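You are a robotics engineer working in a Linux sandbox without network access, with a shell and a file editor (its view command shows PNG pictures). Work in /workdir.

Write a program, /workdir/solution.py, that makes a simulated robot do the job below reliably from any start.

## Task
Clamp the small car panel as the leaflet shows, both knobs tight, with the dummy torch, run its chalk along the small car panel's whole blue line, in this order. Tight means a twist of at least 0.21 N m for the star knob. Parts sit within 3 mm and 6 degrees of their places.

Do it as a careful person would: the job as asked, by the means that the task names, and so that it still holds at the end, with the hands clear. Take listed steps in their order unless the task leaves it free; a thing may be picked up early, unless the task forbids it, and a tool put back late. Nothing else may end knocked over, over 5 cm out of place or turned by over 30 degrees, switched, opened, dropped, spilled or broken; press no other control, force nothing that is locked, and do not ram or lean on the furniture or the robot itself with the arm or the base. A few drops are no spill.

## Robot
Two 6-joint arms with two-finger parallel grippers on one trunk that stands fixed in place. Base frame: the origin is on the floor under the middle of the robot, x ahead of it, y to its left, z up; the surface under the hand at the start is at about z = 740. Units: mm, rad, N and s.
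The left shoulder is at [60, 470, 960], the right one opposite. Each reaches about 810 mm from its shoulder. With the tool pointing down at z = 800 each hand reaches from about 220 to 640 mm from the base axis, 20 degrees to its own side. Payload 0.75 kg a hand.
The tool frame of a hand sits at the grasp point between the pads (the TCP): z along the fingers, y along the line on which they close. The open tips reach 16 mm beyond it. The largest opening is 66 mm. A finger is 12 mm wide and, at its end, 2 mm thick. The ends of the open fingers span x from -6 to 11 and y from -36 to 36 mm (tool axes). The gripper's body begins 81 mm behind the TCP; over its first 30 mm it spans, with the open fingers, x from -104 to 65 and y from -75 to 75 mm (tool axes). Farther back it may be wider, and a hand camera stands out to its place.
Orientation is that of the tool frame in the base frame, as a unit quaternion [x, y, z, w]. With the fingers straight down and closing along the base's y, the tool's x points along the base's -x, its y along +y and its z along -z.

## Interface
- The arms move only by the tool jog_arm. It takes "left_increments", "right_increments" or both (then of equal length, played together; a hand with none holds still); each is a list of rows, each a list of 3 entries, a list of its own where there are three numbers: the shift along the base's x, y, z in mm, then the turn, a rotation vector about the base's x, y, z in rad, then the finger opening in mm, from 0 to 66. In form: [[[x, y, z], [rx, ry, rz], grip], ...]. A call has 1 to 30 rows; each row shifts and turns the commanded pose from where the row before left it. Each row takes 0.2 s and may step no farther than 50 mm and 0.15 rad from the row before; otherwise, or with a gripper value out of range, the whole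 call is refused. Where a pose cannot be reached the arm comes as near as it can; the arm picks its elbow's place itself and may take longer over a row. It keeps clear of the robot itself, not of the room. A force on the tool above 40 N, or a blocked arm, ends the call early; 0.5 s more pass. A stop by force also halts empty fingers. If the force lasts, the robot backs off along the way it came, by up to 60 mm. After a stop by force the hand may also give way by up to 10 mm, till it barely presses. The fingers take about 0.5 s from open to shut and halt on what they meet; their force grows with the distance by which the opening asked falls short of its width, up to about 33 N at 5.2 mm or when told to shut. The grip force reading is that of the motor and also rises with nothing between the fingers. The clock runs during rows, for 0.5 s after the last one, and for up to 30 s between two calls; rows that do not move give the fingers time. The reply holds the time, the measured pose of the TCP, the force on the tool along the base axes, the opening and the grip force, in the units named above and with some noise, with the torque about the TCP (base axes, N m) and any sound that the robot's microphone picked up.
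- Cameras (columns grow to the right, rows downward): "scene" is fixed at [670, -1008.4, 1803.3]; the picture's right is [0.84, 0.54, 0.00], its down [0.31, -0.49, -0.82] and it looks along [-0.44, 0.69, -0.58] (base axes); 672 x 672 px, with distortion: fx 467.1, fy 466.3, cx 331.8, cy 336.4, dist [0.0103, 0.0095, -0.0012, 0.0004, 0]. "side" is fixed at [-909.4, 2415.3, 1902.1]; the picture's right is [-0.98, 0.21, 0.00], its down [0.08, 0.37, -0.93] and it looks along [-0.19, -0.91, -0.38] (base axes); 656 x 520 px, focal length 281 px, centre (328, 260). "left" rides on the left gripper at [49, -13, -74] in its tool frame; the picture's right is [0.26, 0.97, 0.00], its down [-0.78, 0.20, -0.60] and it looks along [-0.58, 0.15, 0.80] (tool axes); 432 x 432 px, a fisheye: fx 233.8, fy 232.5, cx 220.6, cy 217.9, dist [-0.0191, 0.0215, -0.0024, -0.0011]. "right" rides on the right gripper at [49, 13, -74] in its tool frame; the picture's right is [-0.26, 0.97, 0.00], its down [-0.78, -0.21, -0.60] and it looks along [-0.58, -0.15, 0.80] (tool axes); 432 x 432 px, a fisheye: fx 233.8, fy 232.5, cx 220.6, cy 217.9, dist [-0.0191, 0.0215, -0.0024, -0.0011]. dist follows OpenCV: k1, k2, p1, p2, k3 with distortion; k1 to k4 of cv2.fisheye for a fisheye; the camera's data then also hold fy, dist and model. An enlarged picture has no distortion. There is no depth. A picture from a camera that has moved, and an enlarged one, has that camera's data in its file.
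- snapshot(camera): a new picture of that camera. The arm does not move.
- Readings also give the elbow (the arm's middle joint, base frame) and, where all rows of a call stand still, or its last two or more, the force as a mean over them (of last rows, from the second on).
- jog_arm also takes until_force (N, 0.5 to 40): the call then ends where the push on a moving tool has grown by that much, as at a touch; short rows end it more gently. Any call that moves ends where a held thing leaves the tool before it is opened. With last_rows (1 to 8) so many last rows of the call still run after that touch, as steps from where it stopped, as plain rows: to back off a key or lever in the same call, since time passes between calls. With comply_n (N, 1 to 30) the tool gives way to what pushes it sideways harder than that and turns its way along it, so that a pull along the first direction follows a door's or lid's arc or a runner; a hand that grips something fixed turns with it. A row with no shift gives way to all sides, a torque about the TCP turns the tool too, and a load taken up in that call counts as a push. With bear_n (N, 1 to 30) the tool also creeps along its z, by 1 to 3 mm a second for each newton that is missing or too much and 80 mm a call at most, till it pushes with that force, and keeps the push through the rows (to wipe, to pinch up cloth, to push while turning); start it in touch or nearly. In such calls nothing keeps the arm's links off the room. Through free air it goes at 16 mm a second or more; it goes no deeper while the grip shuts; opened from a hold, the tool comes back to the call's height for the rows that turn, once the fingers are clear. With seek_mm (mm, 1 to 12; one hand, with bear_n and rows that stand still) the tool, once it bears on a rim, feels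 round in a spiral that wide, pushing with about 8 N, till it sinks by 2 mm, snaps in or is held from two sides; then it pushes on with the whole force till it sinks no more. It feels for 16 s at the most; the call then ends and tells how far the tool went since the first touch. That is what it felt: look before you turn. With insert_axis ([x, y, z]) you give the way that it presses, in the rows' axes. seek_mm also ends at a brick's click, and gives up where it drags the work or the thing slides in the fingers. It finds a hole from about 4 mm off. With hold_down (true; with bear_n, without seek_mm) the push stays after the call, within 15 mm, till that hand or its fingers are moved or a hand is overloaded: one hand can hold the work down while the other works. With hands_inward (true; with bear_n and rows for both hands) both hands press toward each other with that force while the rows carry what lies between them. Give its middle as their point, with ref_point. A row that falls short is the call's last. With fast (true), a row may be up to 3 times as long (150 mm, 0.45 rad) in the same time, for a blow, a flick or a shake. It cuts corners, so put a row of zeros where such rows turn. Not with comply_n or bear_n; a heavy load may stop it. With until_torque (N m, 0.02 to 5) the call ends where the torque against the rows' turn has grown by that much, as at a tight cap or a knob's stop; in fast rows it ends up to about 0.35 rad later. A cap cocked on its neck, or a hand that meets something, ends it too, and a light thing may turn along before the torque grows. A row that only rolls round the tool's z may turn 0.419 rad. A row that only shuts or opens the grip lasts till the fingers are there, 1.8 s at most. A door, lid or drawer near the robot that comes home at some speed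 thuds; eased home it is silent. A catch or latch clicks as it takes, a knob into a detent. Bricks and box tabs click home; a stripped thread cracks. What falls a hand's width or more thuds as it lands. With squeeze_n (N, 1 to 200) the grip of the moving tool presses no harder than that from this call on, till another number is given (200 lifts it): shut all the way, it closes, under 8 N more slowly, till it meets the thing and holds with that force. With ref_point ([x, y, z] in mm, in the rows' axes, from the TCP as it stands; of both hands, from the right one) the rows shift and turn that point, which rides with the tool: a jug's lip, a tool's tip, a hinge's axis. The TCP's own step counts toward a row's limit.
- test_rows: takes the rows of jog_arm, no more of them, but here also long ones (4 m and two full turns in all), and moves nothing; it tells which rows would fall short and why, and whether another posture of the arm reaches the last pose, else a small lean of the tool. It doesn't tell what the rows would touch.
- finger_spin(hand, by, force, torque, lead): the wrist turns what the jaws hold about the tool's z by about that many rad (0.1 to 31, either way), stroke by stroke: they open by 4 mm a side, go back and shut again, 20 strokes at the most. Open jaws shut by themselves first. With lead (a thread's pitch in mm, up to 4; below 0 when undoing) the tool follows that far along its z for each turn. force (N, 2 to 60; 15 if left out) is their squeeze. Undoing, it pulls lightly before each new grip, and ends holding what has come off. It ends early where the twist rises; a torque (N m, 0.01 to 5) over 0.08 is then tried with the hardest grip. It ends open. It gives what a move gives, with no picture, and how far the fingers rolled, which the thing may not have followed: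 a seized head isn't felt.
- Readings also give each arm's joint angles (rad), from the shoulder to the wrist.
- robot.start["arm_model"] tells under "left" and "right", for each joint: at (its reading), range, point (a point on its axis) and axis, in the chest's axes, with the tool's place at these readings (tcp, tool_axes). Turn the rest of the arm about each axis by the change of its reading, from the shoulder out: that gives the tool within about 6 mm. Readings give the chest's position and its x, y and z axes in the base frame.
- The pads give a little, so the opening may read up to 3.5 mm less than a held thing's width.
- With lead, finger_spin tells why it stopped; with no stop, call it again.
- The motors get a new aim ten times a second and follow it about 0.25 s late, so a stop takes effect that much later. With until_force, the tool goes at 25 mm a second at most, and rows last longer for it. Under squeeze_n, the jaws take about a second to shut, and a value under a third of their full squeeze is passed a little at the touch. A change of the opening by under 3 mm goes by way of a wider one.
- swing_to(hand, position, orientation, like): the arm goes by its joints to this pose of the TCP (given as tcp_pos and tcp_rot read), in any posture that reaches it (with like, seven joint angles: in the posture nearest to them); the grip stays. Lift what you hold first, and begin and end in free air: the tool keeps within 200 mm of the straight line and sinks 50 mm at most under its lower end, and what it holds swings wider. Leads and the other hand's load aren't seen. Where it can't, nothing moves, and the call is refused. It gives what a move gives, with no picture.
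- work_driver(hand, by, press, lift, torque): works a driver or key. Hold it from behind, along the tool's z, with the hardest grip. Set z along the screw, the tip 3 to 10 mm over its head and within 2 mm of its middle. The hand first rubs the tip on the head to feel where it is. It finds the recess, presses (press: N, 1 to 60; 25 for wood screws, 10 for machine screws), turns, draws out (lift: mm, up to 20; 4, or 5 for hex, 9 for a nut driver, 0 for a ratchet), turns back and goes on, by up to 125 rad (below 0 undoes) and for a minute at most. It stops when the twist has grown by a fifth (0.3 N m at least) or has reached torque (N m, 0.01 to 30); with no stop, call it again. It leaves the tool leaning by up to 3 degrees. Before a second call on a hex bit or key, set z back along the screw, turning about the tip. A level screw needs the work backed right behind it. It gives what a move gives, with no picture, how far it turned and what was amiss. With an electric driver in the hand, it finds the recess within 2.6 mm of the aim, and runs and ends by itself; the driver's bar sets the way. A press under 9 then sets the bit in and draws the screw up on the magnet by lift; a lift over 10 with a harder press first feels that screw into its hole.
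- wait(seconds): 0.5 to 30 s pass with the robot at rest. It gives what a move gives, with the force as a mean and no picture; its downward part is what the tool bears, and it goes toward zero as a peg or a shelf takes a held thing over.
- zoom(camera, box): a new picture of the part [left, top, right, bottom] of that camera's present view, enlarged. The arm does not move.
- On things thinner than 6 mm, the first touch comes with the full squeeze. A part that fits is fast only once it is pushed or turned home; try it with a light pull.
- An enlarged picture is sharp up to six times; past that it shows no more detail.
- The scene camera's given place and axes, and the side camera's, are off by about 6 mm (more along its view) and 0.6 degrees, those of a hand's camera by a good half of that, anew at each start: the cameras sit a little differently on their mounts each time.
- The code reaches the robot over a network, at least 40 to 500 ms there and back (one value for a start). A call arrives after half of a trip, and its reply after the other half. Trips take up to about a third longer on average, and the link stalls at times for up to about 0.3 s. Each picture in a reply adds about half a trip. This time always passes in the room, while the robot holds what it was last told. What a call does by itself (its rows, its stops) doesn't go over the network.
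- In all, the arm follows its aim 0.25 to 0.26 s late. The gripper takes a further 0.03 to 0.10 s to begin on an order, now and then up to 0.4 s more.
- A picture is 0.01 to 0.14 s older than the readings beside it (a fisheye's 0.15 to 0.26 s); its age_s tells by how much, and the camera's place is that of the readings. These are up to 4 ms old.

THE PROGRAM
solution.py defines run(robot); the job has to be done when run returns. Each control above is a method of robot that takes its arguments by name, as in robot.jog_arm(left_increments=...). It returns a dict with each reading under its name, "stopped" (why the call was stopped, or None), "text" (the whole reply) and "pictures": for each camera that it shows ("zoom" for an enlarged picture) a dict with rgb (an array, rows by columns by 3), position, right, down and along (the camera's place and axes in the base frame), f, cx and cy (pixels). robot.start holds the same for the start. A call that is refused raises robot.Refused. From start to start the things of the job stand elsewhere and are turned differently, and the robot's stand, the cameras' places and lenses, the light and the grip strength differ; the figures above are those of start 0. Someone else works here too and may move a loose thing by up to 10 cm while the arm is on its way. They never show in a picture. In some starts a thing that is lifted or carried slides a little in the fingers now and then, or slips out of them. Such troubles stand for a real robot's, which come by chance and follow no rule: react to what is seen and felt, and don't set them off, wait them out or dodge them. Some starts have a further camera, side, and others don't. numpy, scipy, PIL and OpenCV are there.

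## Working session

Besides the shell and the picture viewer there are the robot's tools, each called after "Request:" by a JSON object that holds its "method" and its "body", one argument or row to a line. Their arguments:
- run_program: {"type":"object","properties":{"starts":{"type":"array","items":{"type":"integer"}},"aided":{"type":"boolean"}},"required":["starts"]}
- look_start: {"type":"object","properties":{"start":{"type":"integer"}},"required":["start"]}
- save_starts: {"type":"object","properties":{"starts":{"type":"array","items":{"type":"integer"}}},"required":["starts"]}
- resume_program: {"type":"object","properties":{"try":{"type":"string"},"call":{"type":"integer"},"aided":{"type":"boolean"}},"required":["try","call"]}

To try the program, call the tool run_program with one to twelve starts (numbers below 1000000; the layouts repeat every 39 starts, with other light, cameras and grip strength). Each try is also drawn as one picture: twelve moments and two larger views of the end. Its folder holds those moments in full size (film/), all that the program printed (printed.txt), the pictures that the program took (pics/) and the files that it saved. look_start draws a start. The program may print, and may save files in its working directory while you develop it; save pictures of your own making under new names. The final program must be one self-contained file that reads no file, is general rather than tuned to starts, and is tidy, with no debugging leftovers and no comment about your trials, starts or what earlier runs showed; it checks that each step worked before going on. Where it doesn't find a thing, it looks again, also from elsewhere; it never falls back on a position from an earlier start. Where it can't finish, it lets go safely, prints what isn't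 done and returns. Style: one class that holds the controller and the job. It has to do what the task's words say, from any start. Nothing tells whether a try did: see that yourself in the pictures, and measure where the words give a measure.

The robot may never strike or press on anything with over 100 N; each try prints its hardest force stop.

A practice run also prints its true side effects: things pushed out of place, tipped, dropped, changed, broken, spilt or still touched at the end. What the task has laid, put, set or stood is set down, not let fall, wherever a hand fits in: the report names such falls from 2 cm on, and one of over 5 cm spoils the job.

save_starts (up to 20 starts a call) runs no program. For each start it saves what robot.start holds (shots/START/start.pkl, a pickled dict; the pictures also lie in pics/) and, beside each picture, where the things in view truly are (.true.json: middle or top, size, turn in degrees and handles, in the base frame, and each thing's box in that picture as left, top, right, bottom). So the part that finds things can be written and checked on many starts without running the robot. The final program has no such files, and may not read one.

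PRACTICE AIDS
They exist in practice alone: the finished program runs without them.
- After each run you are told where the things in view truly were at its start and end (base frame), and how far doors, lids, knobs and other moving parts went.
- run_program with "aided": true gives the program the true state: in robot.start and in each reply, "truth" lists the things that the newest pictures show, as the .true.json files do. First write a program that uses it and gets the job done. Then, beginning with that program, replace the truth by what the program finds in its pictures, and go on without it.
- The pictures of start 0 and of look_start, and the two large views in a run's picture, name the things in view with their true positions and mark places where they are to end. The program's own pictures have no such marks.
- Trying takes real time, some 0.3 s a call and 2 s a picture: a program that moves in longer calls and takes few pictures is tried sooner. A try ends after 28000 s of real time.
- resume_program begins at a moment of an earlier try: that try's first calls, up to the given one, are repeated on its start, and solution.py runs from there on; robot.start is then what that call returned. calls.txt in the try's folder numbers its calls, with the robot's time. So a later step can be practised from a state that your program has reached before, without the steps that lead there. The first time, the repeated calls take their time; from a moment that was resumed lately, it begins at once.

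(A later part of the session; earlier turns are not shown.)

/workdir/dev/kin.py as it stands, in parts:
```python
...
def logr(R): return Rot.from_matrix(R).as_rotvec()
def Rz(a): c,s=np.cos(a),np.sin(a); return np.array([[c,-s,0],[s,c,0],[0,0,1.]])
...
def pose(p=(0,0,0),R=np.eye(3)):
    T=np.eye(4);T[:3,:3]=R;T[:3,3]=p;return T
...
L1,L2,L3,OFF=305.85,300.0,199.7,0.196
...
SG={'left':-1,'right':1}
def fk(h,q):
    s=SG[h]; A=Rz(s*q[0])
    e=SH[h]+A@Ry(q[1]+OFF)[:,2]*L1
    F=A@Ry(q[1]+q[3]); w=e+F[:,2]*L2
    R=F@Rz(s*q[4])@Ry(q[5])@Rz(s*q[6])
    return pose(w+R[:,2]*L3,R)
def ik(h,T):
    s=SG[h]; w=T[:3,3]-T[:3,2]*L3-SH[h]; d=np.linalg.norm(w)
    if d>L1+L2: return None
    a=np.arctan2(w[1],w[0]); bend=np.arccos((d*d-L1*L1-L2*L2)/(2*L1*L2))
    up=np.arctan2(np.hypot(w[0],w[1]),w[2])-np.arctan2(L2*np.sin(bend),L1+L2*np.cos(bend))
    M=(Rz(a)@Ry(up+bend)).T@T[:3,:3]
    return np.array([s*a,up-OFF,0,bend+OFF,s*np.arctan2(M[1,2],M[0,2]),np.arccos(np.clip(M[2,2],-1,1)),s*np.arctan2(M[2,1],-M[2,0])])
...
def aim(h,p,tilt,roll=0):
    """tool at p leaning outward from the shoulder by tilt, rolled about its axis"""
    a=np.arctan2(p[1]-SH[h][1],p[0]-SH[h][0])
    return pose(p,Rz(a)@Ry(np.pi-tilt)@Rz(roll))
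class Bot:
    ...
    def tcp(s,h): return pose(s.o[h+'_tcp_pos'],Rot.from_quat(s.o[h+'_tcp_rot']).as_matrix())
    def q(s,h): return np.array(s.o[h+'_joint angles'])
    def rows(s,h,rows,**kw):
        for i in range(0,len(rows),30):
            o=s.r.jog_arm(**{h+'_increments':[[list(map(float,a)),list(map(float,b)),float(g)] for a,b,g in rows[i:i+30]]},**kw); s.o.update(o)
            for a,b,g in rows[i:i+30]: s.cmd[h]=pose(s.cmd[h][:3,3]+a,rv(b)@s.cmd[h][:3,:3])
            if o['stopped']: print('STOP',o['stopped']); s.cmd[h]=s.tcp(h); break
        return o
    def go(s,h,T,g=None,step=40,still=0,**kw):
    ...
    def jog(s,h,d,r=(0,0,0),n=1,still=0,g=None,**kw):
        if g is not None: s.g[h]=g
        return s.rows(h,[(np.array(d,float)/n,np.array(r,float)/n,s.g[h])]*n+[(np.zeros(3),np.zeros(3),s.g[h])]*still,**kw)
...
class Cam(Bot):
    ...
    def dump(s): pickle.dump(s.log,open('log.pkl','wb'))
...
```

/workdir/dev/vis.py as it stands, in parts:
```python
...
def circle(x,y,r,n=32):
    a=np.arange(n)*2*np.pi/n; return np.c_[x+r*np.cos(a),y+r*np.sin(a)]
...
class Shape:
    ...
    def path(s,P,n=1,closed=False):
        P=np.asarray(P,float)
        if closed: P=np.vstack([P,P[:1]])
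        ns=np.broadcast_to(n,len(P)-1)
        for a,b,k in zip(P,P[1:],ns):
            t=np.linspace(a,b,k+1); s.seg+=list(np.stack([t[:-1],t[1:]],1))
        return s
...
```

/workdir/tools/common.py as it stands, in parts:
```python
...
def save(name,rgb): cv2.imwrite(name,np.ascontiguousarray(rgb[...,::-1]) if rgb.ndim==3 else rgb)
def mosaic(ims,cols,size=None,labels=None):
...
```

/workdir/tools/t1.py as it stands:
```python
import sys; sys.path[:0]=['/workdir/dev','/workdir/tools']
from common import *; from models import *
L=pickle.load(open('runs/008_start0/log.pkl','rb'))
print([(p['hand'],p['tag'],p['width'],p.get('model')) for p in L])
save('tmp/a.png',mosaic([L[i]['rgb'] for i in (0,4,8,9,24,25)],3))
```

Request:
{"method": "run_program", "body": {
  "starts": [0,3,7]
}}

```text
start 0: the simulator could not run this start; take another

start 3: the simulator could not run this start; take another

start 7: the simulator could not run this start; take another
```

```bash
cd /workdir; ls runs; ls runs/009* 2>/dev/null; cat runs/009_start0/*.txt 2>/dev/null | head -30
```

```text
002_start0
003_start0
004_start0
005_start0
005_start10
005_start6
006_start0
007_start0
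008_start0
```

Request:
{"method": "run_program", "body": {
  "starts": [0]
}}

```text
start 0: the program ran to its end; ended at 312 s after 311 calls; force stops 0; side effects: none; picture: runs/010_start0/film.png
truly, at the start (base frame, mm): trim jig middle [505.0, -5.0, 777.0], turned -94.0 degrees; jig rail middle [409.0, 393.0, 756.0], turned -90.0 degrees; locating pin middle [411.0, 263.0, 763.0], turned 70.0 degrees; jig rail middle [408.0, 318.0, 756.0], turned -90.0 degrees; locating pin middle [335.0, 198.0, 763.0], turned -71.0 degrees; small car panel middle [556.0, 322.0, 771.0], turned -90.0 degrees; jig strap middle [396.0, -266.0, 751.0], turned 17.0 degrees; jig strap middle [315.0, 37.0, 746.0], turned 146.0 degrees; thrust collar middle [313.0, -321.0, 744.0], turned 66.0 degrees; thrust collar middle [511.0, -417.0, 744.0], turned -10.0 degrees; star knob middle [519.0, -294.0, 756.0], turned -26.0 degrees; star knob middle [582.0, -387.0, 752.0], turned 77.0 degrees; dummy torch middle [581.0, -318.0, 810.0], turned -90.0 degrees; blue clamp tray middle [497.0, -277.0, 772.0], turned -90.0 degrees; blue panel tray middle [456.0, 322.0, 749.0], turned -90.0 degrees
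truly, at the end (base frame, mm): trim jig middle [505.0, -5.0, 777.0], turned -94.0 degrees; jig rail middle [409.0, 393.0, 756.0], turned -90.0 degrees; locating pin middle [411.0, 263.0, 763.0], turned 70.0 degrees; jig rail middle [408.0, 318.0, 756.0], turned -90.0 degrees; locating pin middle [335.0, 198.0, 763.0], turned -71.0 degrees; small car panel middle [556.0, 322.0, 771.0], turned -90.0 degrees; jig strap middle [396.0, -266.0, 751.0], turned 17.0 degrees; jig strap middle [315.0, 37.0, 746.0], turned 146.0 degrees; thrust collar middle [313.0, -321.0, 744.0], turned 66.0 degrees; thrust collar middle [511.0, -417.0, 744.0], turned -10.0 degrees; star knob middle [519.0, -294.0, 756.0], turned -26.0 degrees; star knob middle [582.0, -387.0, 752.0], turned 77.0 degrees; dummy torch middle [581.0, -318.0, 810.0], turned -90.0 degrees; blue panel tray middle [456.0, 322.0, 749.0], turned -90.0 degrees; blue clamp tray middle [497.0, -277.0, 772.0], turned -90.0 degrees; black hose middle [408.0, -645.0, 744.0]
```

```bash
cd /workdir; cut -c1-330 runs/010_start0/log.txt | grep -v '^right_\|^left_\|^chest' ; cat > tools/fric.py <<'E'
import sys; sys.path[:0]=['/workdir/dev','/workdir/tools']
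from common import *; from vis import *
import matplotlib; matplotlib.use('Agg'); import matplotlib.pyplot as plt
log,mount,am=pickle.load(open(sys.argv[1]+'/log.pkl','rb'))
J=[0,1,3,4,5,6]
for r in log:
    r['q']=ik(r['h'],pose(r['tcp_pos'],Rot.from_quat(r['tcp_rot']).as_matrix()))
for h in SH:
    R=[r for r in log if r['h']==h and 'cam' in r]
    qc=np.array([ik(h,r['cam']@inv(mount[h])) for r in R])
    print(h,'tcp-ik',((np.array([r['q'] for r in R])-qc)*1000).std(0),'joint',((np.array([r['joint angles'] for r in R])-qc)*1000).std(0))
    print('  fk(joints)-tcp',np.array([fk(h,r['joint angles'])[:3,3]-r['tcp_pos'] for r in R]).std(0))
fig,ax=plt.subplots(6,6,figsize=(16,11))
for a,(h,k) in zip(ax,[(h,k) for h in SH for k in range(3)]):
    R=[r for r in log if r['h']==h and r['k']==k]
    q=np.array([r['q'] for r in R])*1000; c=np.array([r['cmd'] for r in R])*1000; st=np.array([r['still'] for r in R])
    for x,j in zip(a,J):
        x.scatter(np.diff(q[:,j]),(c-q)[1:,j],c=st[1:],s=12); x.grid(); x.set_title(f'{h}{k} q{j}',fontsize=8)
plt.tight_layout(); plt.savefig('tmp/a.png',dpi=85)
E
python3 tools/fric.py runs/010_start0
```

```text
{'stopped': None, 'text': 'left hand would fall short: row 2 (row 2: the arm is stretched; short by 802.0 mm and 0.0 rad; no clear posture reaches the last pose from here)', 'left hand would fall short': 'row 2 (row 2: the arm is stretched; short by 802.0 mm and 0.0 rad; no clear posture reaches the last pose from here)', 'pictu
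time: 2.4
 t 2.4 p [299.8 418.5 996.2] err [-0.2 -1.5 -3.8] dq(mrad) [10. 18. -3. -3.  6. 12.] F [3.2, -2.2, 1.1] w 66.2
time: 4.0
 t 4.0 p [ 299.7 -419.1  996.9] err [-0.3  0.9 -3.1] dq(mrad) [ 4. 13. -1.  0.  6.  3.] F [2.8, 0.2, 1.5] w 66.1Traceback (most recent call last):
  File "/workdir/tools/fric.py", line 3, in <module>
    import matplotlib; matplotlib.use('Agg'); import matplotlib.pyplot as plt
    ^^^^^^^^^^^^^^^^^
ModuleNotFoundError: No module named 'matplotlib'
```

View /workdir/tmp/a.png

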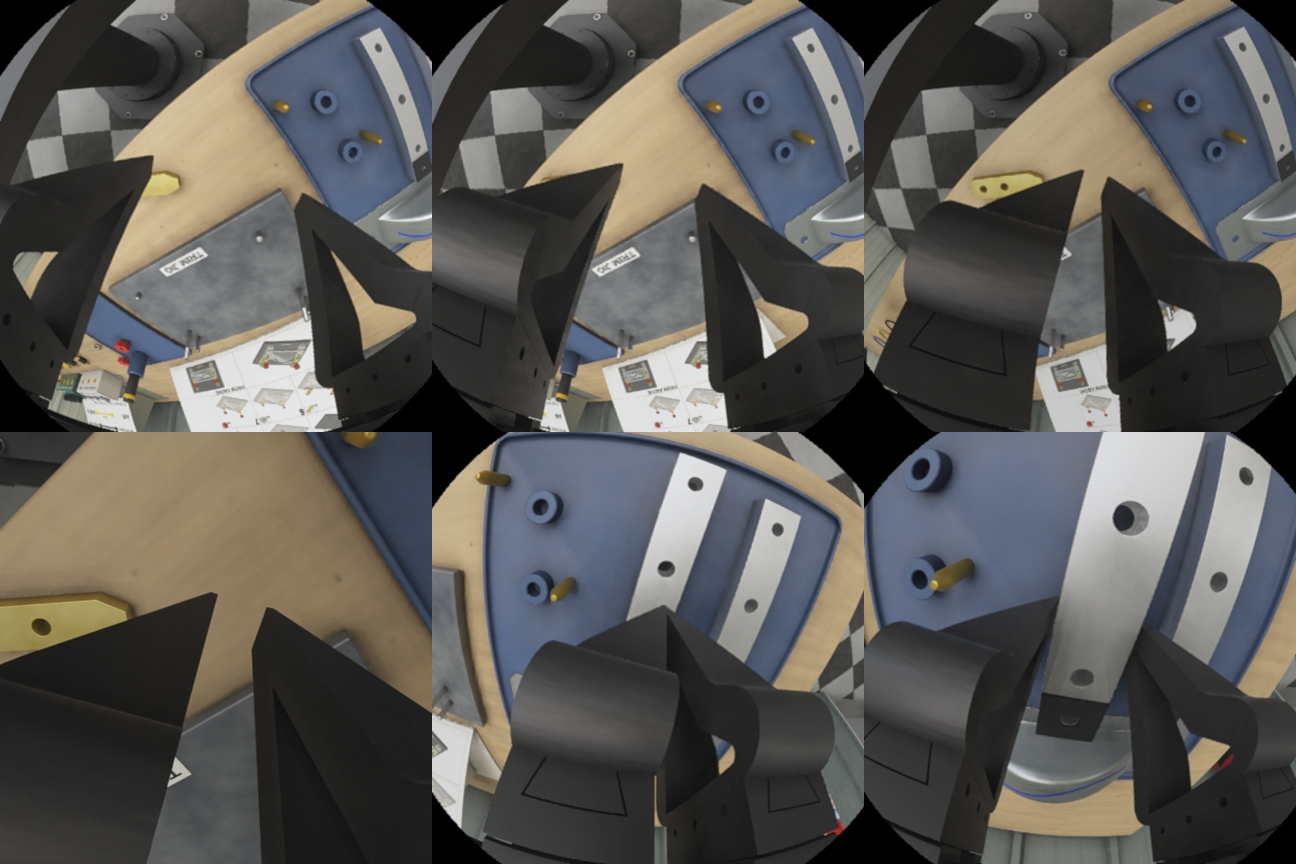

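```bash
cd /workdir; cat >> tools/common.py <<'E'
COL=[(200,0,0),(0,150,0),(0,0,220),(200,120,0),(150,0,180),(0,160,160),(90,90,90)]
def plot(series,title='',size=(220,170),line=False):
    W,H=size; im=np.full((H,W,3),255,np.uint8)
    X=np.concatenate([np.ravel(s[0]) for s in series]);Y=np.concatenate([np.ravel(s[1]) for s in series])
    x0,x1,y0,y1=X.min(),X.max()+1e-9,Y.min(),Y.max()+1e-9
    f=lambda x,y:(int(34+(x-x0)/(x1-x0)*(W-40)),int(H-16-(y-y0)/(y1-y0)*(H-32)))
    cv2.rectangle(im,f(x0,y0),f(x1,y1),(200,200,200))
    if x0<0<x1: cv2.line(im,f(0,y0),f(0,y1),(200,200,200))
    if y0<0<y1: cv2.line(im,f(x0,0),f(x1,0),(200,200,200))
    for k,(x,y) in enumerate(series):
        P=[f(a,b) for a,b in zip(x,y)]
        for p in P: cv2.circle(im,p,1 if line else 2,COL[k%7],-1)
        if line and len(P)>1: cv2.polylines(im,[np.array(P)],False,COL[k%7],1,cv2.LINE_AA)
    for t,p in ((title,(40,11)),('%.3g'%y1,(0,22)),('%.3g'%y0,(0,H-16)),('%.3g'%x0,(30,H-3)),('%.3g'%x1,(W-36,H-3))): cv2.putText(im,t,p,0,0.36,(0,0,0),1,cv2.LINE_AA)
    return im
E
python3 - <<'E'
s=open('/workdir/tools/fric.py').read()
s=s.replace("import matplotlib; matplotlib.use('Agg'); import matplotlib.pyplot as plt\n","")
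s=s[:s.index('fig,ax')]+'''ims=[]
for h,k in [(h,k) for h in SH for k in range(3)]:
    R=[r for r in log if r['h']==h and r['k']==k]
    q=np.array([r['q'] for r in R])*1000; c=np.array([r['cmd'] for r in R])*1000; st=np.array([r['still'] for r in R])[1:]
    for j in J: ims.append(plot([(np.diff(q[:,j])[st==n],(c-q)[1:,j][st==n]) for n in (0,1,3)],f'{h}{k} q{j}'))
save('tmp/a.png',mosaic(ims,6))
'''
open('/workdir/tools/fric.py','w').write(s)
E
python3 tools/fric.py runs/010_start0
```

```text
left tcp-ik [0.69 0.68 0.   1.5  1.82 1.88 2.02] joint [0.72 0.55 0.   0.91 0.89 0.85 1.05]
  fk(joints)-tcp [0.21 0.3  0.25]
right tcp-ik [0.77 0.6  0.   0.95 1.48 1.76 1.68] joint [0.79 0.71 0.   1.02 1.08 1.18 0.73]
  fk(joints)-tcp [0.28 0.31 0.36]
```

View /workdir/tmp/a.png

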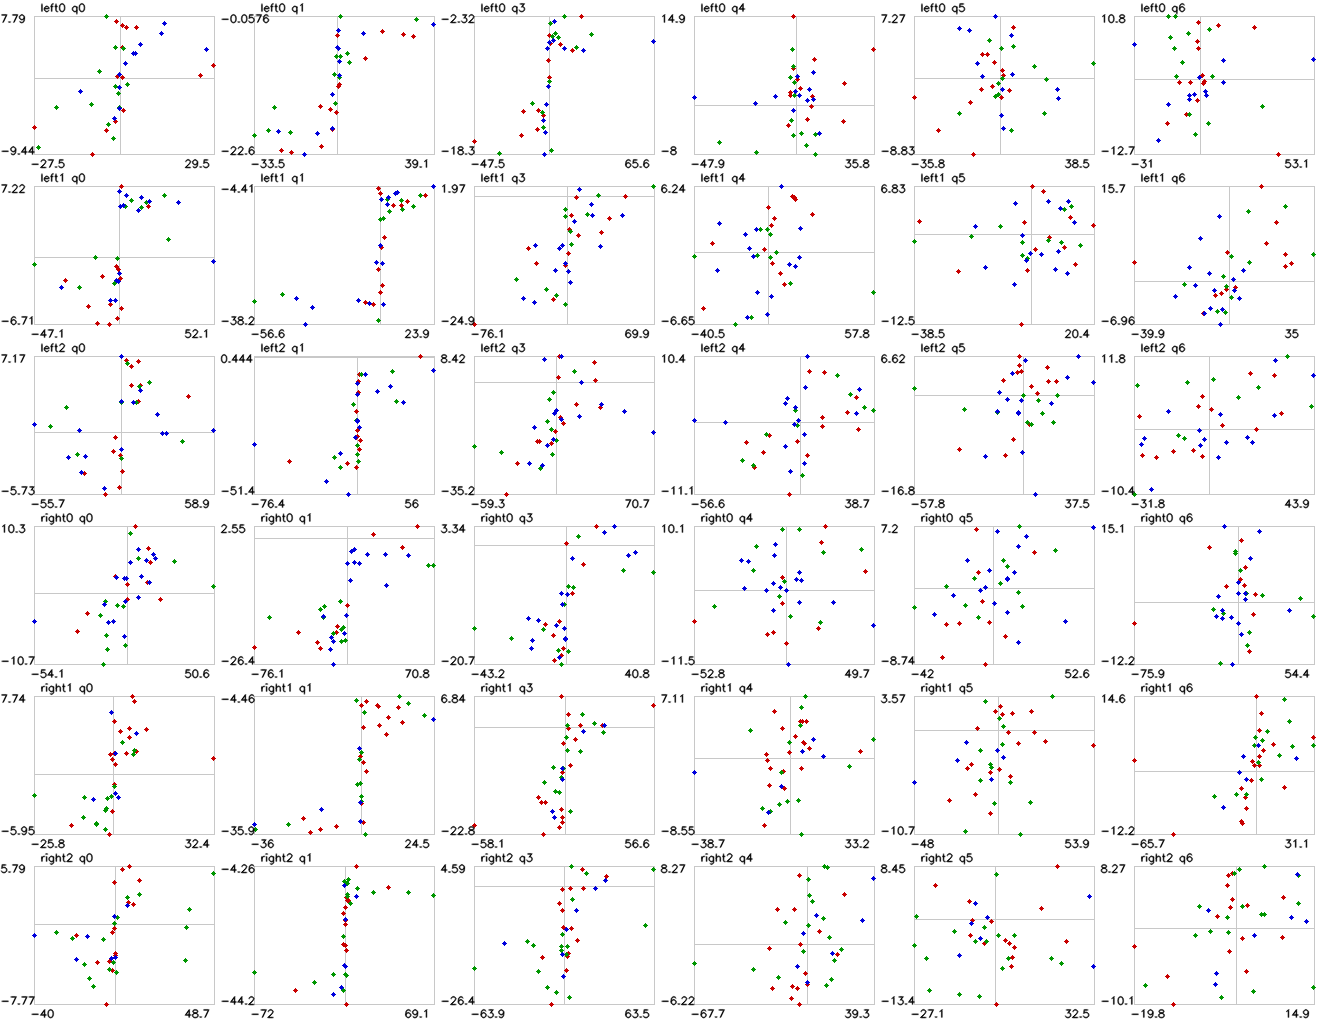

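```bash
cd /workdir; cat > solution.py <<'E'
import sys,os; sys.path.insert(0,'/workdir/dev')
from vis import *
def run(robot):
    sys.stdout=open('log.txt','w',buffering=1)
    b=Cam(robot); log=[]
    for h,sg in (('left',1),('right',-1)):
        T=aim(h,np.array([300,420*sg,1000.]),0.1)
        o=robot.swing_to(hand=h,position=list(T[:3,3]),orientation=list(Rot.from_matrix(T[:3,:3]).as_quat())); b.o.update(o); b.cmd[h]=T
    h='left'
    T=aim(h,np.array([520,120,900.]),0.4); b.go(h,T); q0=ik(h,T)
    def rec(k): log.append(dict(h=h,k=k,cmd=ik(h,b.cmd[h]),C=b.cmd[h],**{a.replace(h+'_',''):v for a,v in b.o.items() if a.startswith(h) or a=='time'}))
    ramp=np.r_[0:14,14:-14:-1,-14:1]
    for j,s in ((0,1),(1,2),(3,1.5),(4,1.5),(5,1.5),(6,2)):
        for x in ramp:
            b.go(h,fk(h,q0+np.eye(7)[j]*x*s/1000)); rec(j)
    a=np.arctan2(-350,460)
    for k,d in enumerate(Rz(a).T[:2]):
        for x in ramp: b.go(h,pose(d*x*0.7)@T); rec(7+k)
    pickle.dump(log,open('log.pkl','wb'))
E
cat > tools/fric2.py <<'E'
import sys; sys.path[:0]=['/workdir/dev','/workdir/tools']
from common import *; from vis import *
log=pickle.load(open(sys.argv[1]+'/log.pkl','rb')); J=[0,1,3,4,5,6]; ims=[]
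for k in J+[7,8]:
    R=[r for r in log if r['k']==k]
    q=np.array([r['joint angles'] for r in R])*1000; c=np.array([r['cmd'] for r in R])*1000; n=np.arange(len(R))
    P=np.array([r['tcp_pos'] for r in R]); C=np.array([r['C'][:3,3] for r in R]); A=Rz(np.arctan2(-350,460))
    ims.append(plot([(n,q[:,j]-c[0,j]) for j in J]+([(n,c[:,k]-c[0,k])] if k<7 else []),f'ramp {k}: q0 r q1 g q3 b q4 or q5 pu q6 cy',(330,250),True))
    ims.append(plot([(n,((P-C[0])@A)[:,j]) for j in range(3)]+[(n,((C-C[0])@A)[:,j]) for j in range(3)],f'rad r tan g z b',(330,250),True))
save('tmp/a.png',mosaic(ims,4))
E
```

```text
(no output)
```

Request:
{"method": "run_program", "body": {
  "starts": [0]
}}

```text
start 0: the program ran to its end; ended at 408 s after 459 calls; force stops 0; side effects: none; picture: runs/011_start0/film.png
truly, at the start (base frame, mm): trim jig middle [505.0, -5.0, 777.0], turned -94.0 degrees; jig rail middle [409.0, 393.0, 756.0], turned -90.0 degrees; locating pin middle [411.0, 263.0, 763.0], turned 70.0 degrees; jig rail middle [408.0, 318.0, 756.0], turned -90.0 degrees; locating pin middle [335.0, 198.0, 763.0], turned -71.0 degrees; small car panel middle [556.0, 322.0, 771.0], turned -90.0 degrees; jig strap middle [396.0, -266.0, 751.0], turned 17.0 degrees; jig strap middle [315.0, 37.0, 746.0], turned 146.0 degrees; thrust collar middle [313.0, -321.0, 744.0], turned 66.0 degrees; thrust collar middle [511.0, -417.0, 744.0], turned -10.0 degrees; star knob middle [519.0, -294.0, 756.0], turned -26.0 degrees; star knob middle [582.0, -387.0, 752.0], turned 77.0 degrees; dummy torch middle [581.0, -318.0, 810.0], turned -90.0 degrees; blue clamp tray middle [497.0, -277.0, 772.0], turned -90.0 degrees; blue panel tray middle [456.0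, 322.0, 749.0], turned -90.0 degrees
truly, at the end (base frame, mm): trim jig middle [505.0, -5.0, 777.0], turned -94.0 degrees; jig rail middle [409.0, 393.0, 756.0], turned -90.0 degrees; locating pin middle [411.0, 263.0, 763.0], turned 70.0 degrees; jig rail middle [408.0, 318.0, 756.0], turned -90.0 degrees; locating pin middle [335.0, 198.0, 763.0], turned -71.0 degrees; small car panel middle [556.0, 322.0, 771.0], turned -90.0 degrees; jig strap middle [396.0, -266.0, 751.0], turned 17.0 degrees; jig strap middle [315.0, 37.0, 746.0], turned 146.0 degrees; thrust collar middle [313.0, -321.0, 744.0], turned 66.0 degrees; thrust collar middle [511.0, -417.0, 744.0], turned -10.0 degrees; star knob middle [519.0, -294.0, 756.0], turned -26.0 degrees; star knob middle [582.0, -387.0, 752.0], turned 77.0 degrees; dummy torch middle [581.0, -318.0, 810.0], turned -90.0 degrees; blue panel tray middle [456.0, 322.0, 749.0], turned -90.0 degrees; jig leaflet middle [758.0, -100.0, 873.0], turned -86.0 degrees; blue clamp tray middle [497.0, -277.0, 772.0], turned -90.0 degrees
```

```bash
cd /workdir; python3 tools/fric2.py runs/011_start0
```

```text
(no output)
```

View /workdir/tmp/a.png

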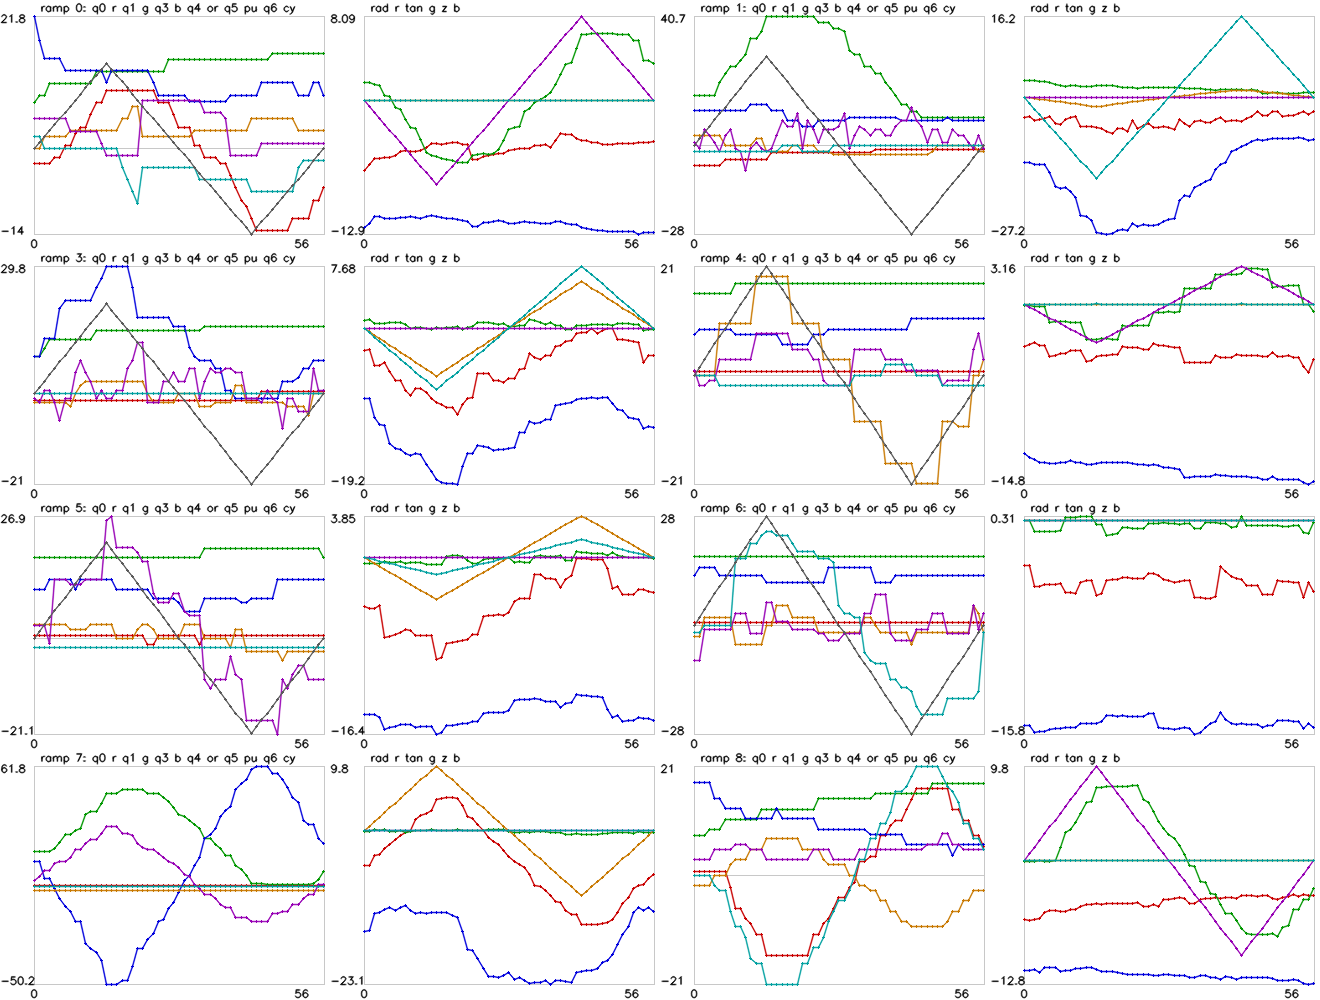

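```bash
cd /workdir; cat > tools/fric3.py <<'E'
import sys; sys.path[:0]=['/workdir/dev','/workdir/tools']
from common import *; from vis import *
log=pickle.load(open(sys.argv[1]+'/log.pkl','rb')); J=[0,1,3,4,5,6]; ims=[]
np.set_printoptions(precision=4)
for k in (5,7):
  for r in [r for r in log if r['k']==k][14:40]:
    qc=Rot.from_matrix(r['C'][:3,:3]).as_quat(); qc*=np.sign(qc[1])
    print(k,r['C'][:3,3].round(2),qc,r['tcp_rot'],np.array(r['joint angles'])[J],r['tcp_pos'])
E
python3 tools/fric3.py runs/011_start0
```

```text
5 [516.91 122.35 898.41] [ 0.3138  0.9306 -0.0602  0.1785] [0.315, 0.934, -0.056, 0.162] [ 0.651  0.602  1.316  0.003  0.88  -0.002] [512.1, 125.2, 883.6]
5 [517.13 122.18 898.52] [ 0.3137  0.9305 -0.0604  0.1792] [0.315, 0.934, -0.056, 0.162] [ 0.651  0.602  1.316  0.003  0.881 -0.002] [512.2, 125.1, 883.7]
5 [517.36 122.01 898.63] [ 0.3137  0.9304 -0.0607  0.1799] [0.315, 0.933, -0.056, 0.165] [ 0.651  0.602  1.314  0.     0.874 -0.002] [513.7, 124.9, 884.4]
5 [517.58 121.84 898.74] [ 0.3137  0.9302 -0.0609  0.1806] [0.315, 0.933, -0.056, 0.165] [ 0.651  0.602  1.314  0.     0.874 -0.002] [513.8, 124.9, 884.4]
5 [517.8  121.68 898.85] [ 0.3136  0.9301 -0.0611  0.1813] [0.315, 0.933, -0.056, 0.165] [ 0.651  0.602  1.314  0.     0.874 -0.002] [513.9, 124.9, 884.5]
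5 [518.02 121.51 898.97] [ 0.3136  0.9299 -0.0614  0.182 ] [0.315, 0.933, -0.056, 0.166] [ 0.651  0.602  1.314  0.     0.874 -0.002] [513.9, 124.8, 884.6]
5 [518.24 121.34 899.08] [ 0.3135  0.9298 -0.0616  0.1827] [0.315, 0.933, -0.057, 0.167] [ 0.651  0.602  1.314  0.002  0.873 -0.002] [513.8, 124.4, 884.6]
5 [518.46 121.17 899.19] [ 0.3135  0.9297 -0.0618  0.1834] [0.314, 0.933, -0.058, 0.167] [ 0.651  0.602  1.314  0.003  0.871 -0.002] [514.0, 123.9, 884.8]
5 [518.68 121.   899.31] [ 0.3134  0.9295 -0.0621  0.1841] [0.314, 0.933, -0.058, 0.167] [ 0.649  0.602  1.314  0.003  0.871 -0.002] [514.0, 123.9, 884.8]
5 [518.9  120.84 899.42] [ 0.3134  0.9294 -0.0623  0.1848] [0.314, 0.932, -0.058, 0.171] [ 0.649  0.602  1.312  0.002  0.864 -0.002] [515.5, 123.2, 885.5]
5 [519.12 120.67 899.54] [ 0.3133  0.9293 -0.0625  0.1855] [0.314, 0.932, -0.058, 0.172] [ 0.651  0.602  1.312  0.     0.862 -0.002] [515.7, 123.2, 885.6]
5 [519.34 120.5  899.65] [ 0.3133  0.9291 -0.0628  0.1862] [0.314, 0.932, -0.058, 0.172] [ 0.651  0.602  1.312  0.     0.862 -0.002] [515.7, 123.2, 885.6]
5 [519.56 120.33 899.77] [ 0.3132  0.929  -0.063   0.1869] [0.314, 0.932, -0.058, 0.172] [ 0.651  0.602  1.312  0.     0.862 -0.002] [515.7, 123.1, 885.6]
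5 [519.78 120.17 899.88] [ 0.3132  0.9288 -0.0632  0.1876] [0.314, 0.932, -0.058, 0.172] [ 0.651  0.602  1.312  0.     0.864 -0.002] [515.7, 123.2, 885.6]
5 [520. 120. 900.] [ 0.3131  0.9287 -0.0635  0.1883] [0.314, 0.932, -0.058, 0.172] [ 0.651  0.602  1.311  0.     0.864 -0.002] [515.9, 123.1, 885.8]
5 [520.22 119.83 900.12] [ 0.3131  0.9286 -0.0637  0.189 ] [0.314, 0.932, -0.06, 0.174] [ 0.651  0.602  1.309  0.003  0.86  -0.002] [516.5, 122.1, 886.7]
5 [520.44 119.67 900.23] [ 0.313   0.9284 -0.0639  0.1896] [0.314, 0.932, -0.06, 0.174] [ 0.651  0.602  1.309  0.003  0.859 -0.002] [516.7, 122.0, 886.8]
5 [520.66 119.5  900.35] [ 0.313   0.9283 -0.0642  0.1903] [0.314, 0.931, -0.061, 0.175] [ 0.651  0.602  1.309  0.003  0.859 -0.002] [516.7, 121.9, 886.8]
5 [520.88 119.33 900.47] [ 0.3129  0.9281 -0.0644  0.191 ] [0.314, 0.931, -0.061, 0.175] [ 0.649  0.602  1.309  0.003  0.859 -0.002] [516.7, 121.9, 886.8]
5 [521.1  119.17 900.59] [ 0.3129  0.928  -0.0647  0.1917] [0.314, 0.93, -0.061, 0.181] [ 0.651  0.604  1.312  0.     0.845 -0.002] [518.8, 121.0, 886.9]
5 [521.31 119.   900.71] [ 0.3129  0.9278 -0.0649  0.1924] [0.314, 0.93, -0.061, 0.181] [ 0.651  0.604  1.312  0.     0.843 -0.002] [518.8, 121.1, 886.8]
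5 [521.53 118.83 900.83] [ 0.3128  0.9277 -0.0651  0.1931] [0.314, 0.93, -0.061, 0.18] [ 0.651  0.604  1.312  0.     0.845 -0.002] [518.5, 121.3, 886.6]
5 [521.75 118.67 900.95] [ 0.3128  0.9275 -0.0654  0.1938] [0.314, 0.93, -0.06, 0.18] [ 0.651  0.604  1.312  0.     0.845 -0.002] [518.5, 121.3, 886.6]
5 [521.97 118.5  901.07] [ 0.3127  0.9274 -0.0656  0.1945] [0.314, 0.93, -0.06, 0.18] [ 0.651  0.604  1.312  0.     0.845 -0.002] [518.4, 121.3, 886.6]
5 [522.19 118.33 901.19] [ 0.3127  0.9273 -0.0658  0.1952] [0.315, 0.931, -0.059, 0.178] [ 0.651  0.604  1.312 -0.002  0.85  -0.002] [517.9, 121.8, 886.1]
5 [522.41 118.17 901.31] [ 0.3126  0.9271 -0.0661  0.1959] [0.314, 0.93, -0.061, 0.179] [ 0.651  0.604  1.312  0.002  0.846 -0.002] [518.2, 121.0, 886.4]
7 [527.8  114.07 900.  ] [ 0.3131  0.9287 -0.0635  0.1883] [0.314, 0.931, -0.058, 0.175] [ 0.651  0.632  1.253 -0.002  0.885  0.   ] [523.9, 117.2, 887.7]
7 [527.24 114.49 900.  ] [ 0.3131  0.9287 -0.0635  0.1883] [0.314, 0.931, -0.058, 0.175] [ 0.651  0.632  1.253 -0.002  0.885  0.   ] [524.0, 117.1, 887.7]
7 [526.68 114.91 900.  ] [ 0.3131  0.9287 -0.0635  0.1883] [0.314, 0.931, -0.058, 0.175] [ 0.651  0.632  1.253 -0.002  0.885  0.   ] [524.1, 117.0, 887.7]
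7 [526.13 115.34 900.  ] [ 0.3131  0.9287 -0.0635  0.1883] [0.314, 0.931, -0.059, 0.176] [ 0.651  0.634  1.255 -0.002  0.881  0.   ] [524.1, 117.0, 887.2]
7 [525.57 115.76 900.  ] [ 0.3131  0.9287 -0.0635  0.1883] [0.314, 0.931, -0.058, 0.175] [ 0.651  0.634  1.255 -0.002  0.881  0.   ] [524.0, 117.2, 887.0]
7 [525.01 116.19 900.  ] [ 0.3131  0.9287 -0.0635  0.1883] [0.314, 0.932, -0.058, 0.174] [ 0.651  0.634  1.262 -0.002  0.88   0.   ] [523.1, 117.8, 884.8]
7 [524.46 116.61 900.  ] [ 0.3131  0.9287 -0.0635  0.1883] [0.314, 0.932, -0.057, 0.172] [ 0.651  0.634  1.271 -0.002  0.876  0.   ] [521.8, 118.8, 882.1]
7 [523.9  117.03 900.  ] [ 0.3131  0.9287 -0.0635  0.1883] [0.314, 0.932, -0.057, 0.171] [ 0.651  0.634  1.271 -0.002  0.874  0.   ] [521.6, 118.9, 881.9]
7 [523.34 117.46 900.  ] [ 0.3131  0.9287 -0.0635  0.1883] [0.314, 0.932, -0.057, 0.171] [ 0.651  0.632  1.276 -0.002  0.873  0.   ] [520.8, 119.5, 880.8]
7 [522.79 117.88 900.  ] [ 0.3131  0.9287 -0.0635  0.1883] [0.314, 0.932, -0.056, 0.169] [ 0.651  0.632  1.279 -0.002  0.873  0.   ] [520.0, 120.0, 879.3]
7 [522.23 118.3  900.  ] [ 0.3131  0.9287 -0.0635  0.1883] [0.315, 0.933, -0.056, 0.168] [ 0.651  0.632  1.285 -0.002  0.871  0.   ] [519.3, 120.8, 878.0]
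7 [521.67 118.73 900.  ] [ 0.3131  0.9287 -0.0635  0.1883] [0.315, 0.933, -0.056, 0.168] [ 0.651  0.63   1.286 -0.002  0.869  0.   ] [518.9, 121.1, 878.1]
7 [521.11 119.15 900.  ] [ 0.3131  0.9287 -0.0635  0.1883] [0.315, 0.933, -0.056, 0.168] [ 0.651  0.628  1.292 -0.002  0.867  0.   ] [518.4, 121.4, 877.9]
7 [520.56 119.58 900.  ] [ 0.3131  0.9287 -0.0635  0.1883] [0.315, 0.933, -0.056, 0.168] [ 0.651  0.625  1.295 -0.002  0.866  0.   ] [517.8, 121.9, 878.2]
7 [520. 120. 900.] [ 0.3131  0.9287 -0.0635  0.1883] [0.315, 0.933, -0.056, 0.168] [ 0.651  0.621  1.3   -0.002  0.864  0.   ] [516.9, 122.2, 878.6]
7 [519.44 120.42 900.  ] [ 0.3131  0.9287 -0.0635  0.1883] [0.315, 0.933, -0.056, 0.168] [ 0.651  0.62   1.306 -0.002  0.86   0.   ] [516.2, 122.6, 877.6]
7 [518.89 120.85 900.  ] [ 0.3131  0.9287 -0.0635  0.1883] [0.315, 0.933, -0.056, 0.168] [ 0.651  0.618  1.309 -0.002  0.859  0.   ] [515.8, 122.9, 877.9]
7 [518.33 121.27 900.  ] [ 0.3131  0.9287 -0.0635  0.1883] [0.315, 0.933, -0.056, 0.168] [ 0.651  0.616  1.314 -0.002  0.855  0.   ] [515.5, 123.3, 877.5]
7 [517.77 121.7  900.  ] [ 0.3131  0.9287 -0.0635  0.1883] [0.315, 0.933, -0.056, 0.168] [ 0.651  0.614  1.318 -0.002  0.853  0.   ] [514.7, 123.8, 877.0]
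7 [517.21 122.12 900.  ] [ 0.3131  0.9287 -0.0635  0.1883] [0.315, 0.933, -0.055, 0.167] [ 0.651  0.609  1.328 -0.002  0.85   0.   ] [513.4, 124.9, 877.1]
7 [516.66 122.54 900.  ] [ 0.3131  0.9287 -0.0635  0.1883] [0.315, 0.933, -0.055, 0.167] [ 0.651  0.609  1.33  -0.002  0.85   0.   ] [513.3, 125.0, 877.1]
7 [516.1  122.97 900.  ] [ 0.3131  0.9287 -0.0635  0.1883] [0.315, 0.933, -0.055, 0.167] [ 0.651  0.606  1.333 -0.002  0.848  0.   ] [512.8, 125.3, 877.5]
7 [515.54 123.39 900.  ] [ 0.3131  0.9287 -0.0635  0.1883] [0.315, 0.933, -0.056, 0.168] [ 0.651  0.604  1.339 -0.002  0.845  0.   ] [512.1, 125.7, 876.9]
7 [514.99 123.81 900.  ] [ 0.3131  0.9287 -0.0635  0.1883] [0.315, 0.933, -0.056, 0.168] [ 0.651  0.6    1.342 -0.002  0.843  0.   ] [511.4, 126.2, 877.4]
7 [514.43 124.24 900.  ] [ 0.3131  0.9287 -0.0635  0.1883] [0.315, 0.933, -0.056, 0.168] [ 0.651  0.6    1.344 -0.002  0.843  0.   ] [511.3, 126.3, 877.4]
7 [513.87 124.66 900.  ] [ 0.3131  0.9287 -0.0635  0.1883] [0.315, 0.933, -0.056, 0.168] [ 0.651  0.595  1.353 -0.002  0.838  0.   ] [510.1, 126.9, 877.3]
```

```bash
cd /workdir; cat > tools/fric3.py <<'E'
import sys; sys.path[:0]=['/workdir/dev','/workdir/tools']
from common import *; from vis import *
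log=pickle.load(open(sys.argv[1]+'/log.pkl','rb')); J=[0,1,3,4,5,6]; ims=[]
log=[r for r in log if r['k']<7]
def rnd(x,s): return np.round(x/s)*s
def gs(R,a,b):
    x=R[:,a]/np.linalg.norm(R[:,a]); y=R[:,b]-x*(x@R[:,b]); y/=np.linalg.norm(y); M=np.zeros((3,3)); M[:,a]=x;M[:,b]=y;c=3-a-b;M[:,c]=np.cross(M[:,(c+1)%3],M[:,(c+2)%3]);return M
H={'none':lambda R,s:R,'quat':lambda R,s:Rot.from_quat(rnd(Rot.from_matrix(R).as_quat(),s)).as_matrix(),'rv':lambda R,s:rv(rnd(logr(R),s)),
'mat':lambda R,s:Rot.from_matrix(rnd(R,s)).as_matrix()}
for e in ('xyz','XYZ'): H[e]=lambda R,s,e=e:Rot.from_euler(e,rnd(Rot.from_matrix(R).as_euler(e),s)).as_matrix()
for a,b in ((0,1),(2,0),(2,1)): H[f'gs{a}{b}']=lambda R,s,a=a,b=b:gs(rnd(R,s),a,b)
q=np.array([r['joint angles'] for r in log])
for n,f in H.items():
    for s in (0.005,0.01,np.radians(1)):
        c=np.array([ik('left',pose(r['C'][:3,3],f(r['C'][:3,:3],s))) for r in log])
        print(n,round(s,3),((q-c)*1000).std(0)[J])
for r in [r for r in log if r['k']==1][:30]: print(((r['joint angles']-r['cmd'])*1000)[J].round(0),r['ft_force'],r['ft_torque'],r['time'])
E
python3 tools/fric3.py runs/011_start0
```

```text
none 0.005 [2.4  5.71 2.76 2.79 4.04 3.51]
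none 0.01 [2.4  5.71 2.76 2.79 4.04 3.51]
none 0.017 [2.4  5.71 2.76 2.79 4.04 3.51]
quat 0.005 [2.57 5.73 4.28 4.96 6.2  5.66]
quat 0.01 [ 3.5   6.27  6.52 10.16  8.92  9.44]
quat 0.017 [ 4.3   6.85 11.85 13.6  16.22 12.82]
rv 0.005 [2.44 5.77 3.25 3.48 4.87 3.97]
rv 0.01 [2.57 5.92 4.5  4.06 6.55 4.65]
rv 0.017 [2.9  6.59 6.62 6.86 9.02 7.67]
mat 0.005 [2.41 5.7  3.   2.96 4.33 3.71]
mat 0.01 [2.57 5.75 3.24 3.92 4.94 4.78]
mat 0.017 [2.76 5.81 3.76 5.68 5.6  6.09]
xyz 0.005 [2.48 5.72 3.02 3.41 4.44 4.14]
xyz 0.01 [2.55 5.82 3.66 4.11 5.52 5.06]
xyz 0.017 [2.87 5.84 4.98 6.   7.03 8.14]
XYZ 0.005 [2.46 5.73 3.05 3.58 4.45 4.14]
XYZ 0.01 [2.59 6.05 4.54 4.97 6.17 5.76]
XYZ 0.017 [2.92 6.22 6.61 7.47 8.95 8.13]
gs01 0.005 [2.43 5.74 3.14 3.04 4.52 3.82]
gs01 0.01 [2.5  5.79 3.68 3.74 5.53 5.08]
gs01 0.017 [2.69 6.26 6.36 5.59 8.73 6.45]
gs20 0.005 [2.44 5.71 3.24 3.38 4.62 4.11]
gs20 0.01 [2.81 5.84 3.86 5.51 5.67 6.71]
gs20 0.017 [3.21 6.11 5.79 8.21 8.45 8.51]
gs21 0.005 [2.44 5.71 3.24 3.38 4.62 4.1 ]
gs21 0.01 [2.81 5.84 3.86 5.51 5.67 6.  ]
gs21 0.017 [3.21 6.11 5.79 8.21 8.45 9.14]
[-6. 16. 11.  3.  1. -2.] [0.9, -0.8, -0.2] [0.03, 0.08, -0.04] 57.8
[-6. 14. 11.  3. -1. -2.] [0.7, 0.2, 0.9] [0.06, 0.04, 0.02] 58.7
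[-6. 12. 11.  3.  5. -2.] [-1.4, 1.7, 0.0] [-0.02, 0.02, 0.05] 59.6
[-6. 10. 11.  3.  3. -2.] [-0.6, 1.1, 1.1] [-0.01, 0.07, 0.05] 60.4
[-6.  8. 11.  3.  1. -2.] [-0.8, 0.2, 1.3] [-0.01, 0.05, 0.04] 61.3
[-6. 10. 11.  3. -2. -2.] [-1.0, 1.0, 1.6] [-0.01, 0.06, 0.0] 62.2
[-4. 11. 11. -0.  3. -2.] [-3.1, 2.9, 1.0] [-0.06, -0.02, 0.0] 63.0
[-4. 11. 11.  0.  5. -2.] [-2.1, 1.1, 1.8] [0.0, 0.02, 0.0] 63.9
[-4.  9. 11. -0. -1. -2.] [-0.7, 0.5, 1.8] [0.02, 0.07, 0.0] 64.8
[-4.  9. 11.  0. -2. -2.] [-0.9, 0.8, 1.3] [0.01, 0.09, 0.01] 65.7
[-4.  9. 11. -0. -8. -2.] [0.3, 0.3, 2.6] [0.0, 0.08, 0.01] 66.5
[-4. 12. 13.  0. -1. -2.] [-4.2, 2.1, 0.0] [0.03, -0.07, -0.07] 67.4
[-4. 10. 13.  2.  1. -2.] [-2.4, 1.9, 0.7] [0.09, -0.02, -0.05] 68.3
[-4. 10. 13.  2. -1. -2.] [-2.7, 1.4, 2.0] [0.04, 0.01, -0.02] 69.2
[-4. 13. 13. -2. -2. -2.] [-2.2, 2.1, 1.5] [0.0, 0.01, -0.05] 70.0
[-2. 15. 11. -2. -1. -2.] [-1.7, 2.1, 0.5] [-0.03, -0.01, -0.01] 70.9
[-2. 17. 11. -2.  3. -2.] [-1.0, 2.7, -1.0] [-0.05, -0.08, 0.0] 71.8
[-2. 19. 11. -2.  8. -0.] [-3.7, 2.8, 0.6] [-0.01, -0.02, -0.02] 72.7
[-2. 21.  8. -2.  6.  0.] [-1.6, 0.5, -0.2] [0.07, 0.03, -0.05] 73.5
[-2. 23.  8.  0.  6. -0.] [-0.4, 0.3, 0.3] [0.08, 0.05, -0.04] 74.4
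[-2. 25.  8.  0. 10.  0.] [-2.1, 2.2, -1.0] [-0.01, -0.07, -0.01] 75.3
[-2. 27.  6.  0. -1. -2.] [4.3, -2.5, -0.6] [0.06, 0.03, 0.06] 76.1
[-2. 29.  6.  0.  8. -2.] [1.2, -0.4, -2.3] [-0.04, -0.02, 0.01] 77.0
[-2. 31.  6.  0.  5. -2.] [4.1, -4.1, -1.0] [0.02, 0.07, -0.02] 78.0
[-2. 31.  8. -2.  1. -2.] [3.5, -2.7, -1.3] [-0.04, -0.01, -0.07] 78.9
[-2. 33.  8. -2.  5. -2.] [1.4, -0.2, -0.9] [-0.06, -0.04, -0.08] 79.8
[-2. 35.  8. -2.  5. -2.] [4.0, -1.7, -1.3] [-0.02, -0.08, -0.05] 80.6
[-2. 35.  8. -3.  5.  0.] [5.2, -2.3, -1.6] [0.0, 0.07, -0.01] 81.5
[-2. 37.  8. -3.  6.  0.] [3.7, -2.2, -2.0] [-0.03, 0.01, 0.01] 82.3
[-2. 38.  8. -3. 10.  0.] [2.4, -1.9, -3.4] [0.0, 0.02, -0.06] 83.2
```

```bash
cd /workdir; cat > solution.py <<'E'
import sys,os; sys.path.insert(0,'/workdir/dev')
from vis import *
def run(robot):
    sys.stdout=open('log.txt','w',buffering=1); np.set_printoptions(precision=1)
    b=Cam(robot); log=[]; Z=np.zeros(3)
    for h,sg in (('left',1),('right',-1)):
        T=aim(h,np.array([300,420*sg,1000.]),0.1)
        o=robot.swing_to(hand=h,position=list(T[:3,3]),orientation=list(Rot.from_matrix(T[:3,:3]).as_quat())); b.o.update(o); b.cmd[h]=T
    wr=lambda T:T[:3,3]-L3*T[:3,2]
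    for h,sg in (('left',1),('right',-1)):
      for var,steps in enumerate(([.5,.3,.2],[.35,.25,.15,.13,.12])):
        for p,tilt in [((330,400,850),0.0),((400,200,860),0.1),((480,150,880),0.3),((570,80,880),0.55),((640,60,880),0.85)]:
            T=aim(h,np.array(p)*[1,sg,1.],tilt); b.go(h,T); q=ik(h,T); A=Rz(SG[h]*q[0])
            s=np.sign(ik(h,pose((0,0,-3))@T)-q); s[0]=1
            back=wr(fk(h,q-s*[.016,.05,0,.035,0,0,0]))-wr(T)
            out=[]; e=Z
            for i in range(5):
                b.rows(h,[(back-e,Z,66),(Z,Z,66)]+[(-back*k,Z,66) for k in steps]+[(Z,Z,66)])
                e=b.tcp(h)[:3,3]-T[:3,3]; out.append(e@A)
            b.o.update(robot.wait(seconds=3)); out+=['w',(b.tcp(h)[:3,3]-T[:3,3])@A]
            for i in range(2):
                b.jog(h,(0,0,-6.6),n=3); out+=['d',(b.tcp(h)[:3,3]-T[:3,3])@A]
            print(h[0],var,p,*out,np.round(logr(T[:3,:3].T@b.tcp(h)[:3,:3])*1000))
      b.go(h,aim(h,np.array([300,420*sg,1000.]),0.1))
E
cat > tools/t1.py <<'E'
import sys; sys.path[:0]=['/workdir/dev','/workdir/tools']
from common import *; from models import *
L=pickle.load(open('runs/008_start0/log.pkl','rb'))
g=lambda im:(255*(im/255.)**0.5).astype(np.uint8)
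save('tmp/a.png',mosaic([g(L[i]['rgb']) for i in (1,5,7,13,17,19)],3))
E
python3 tools/t1.py
```

```text
(no output)
```

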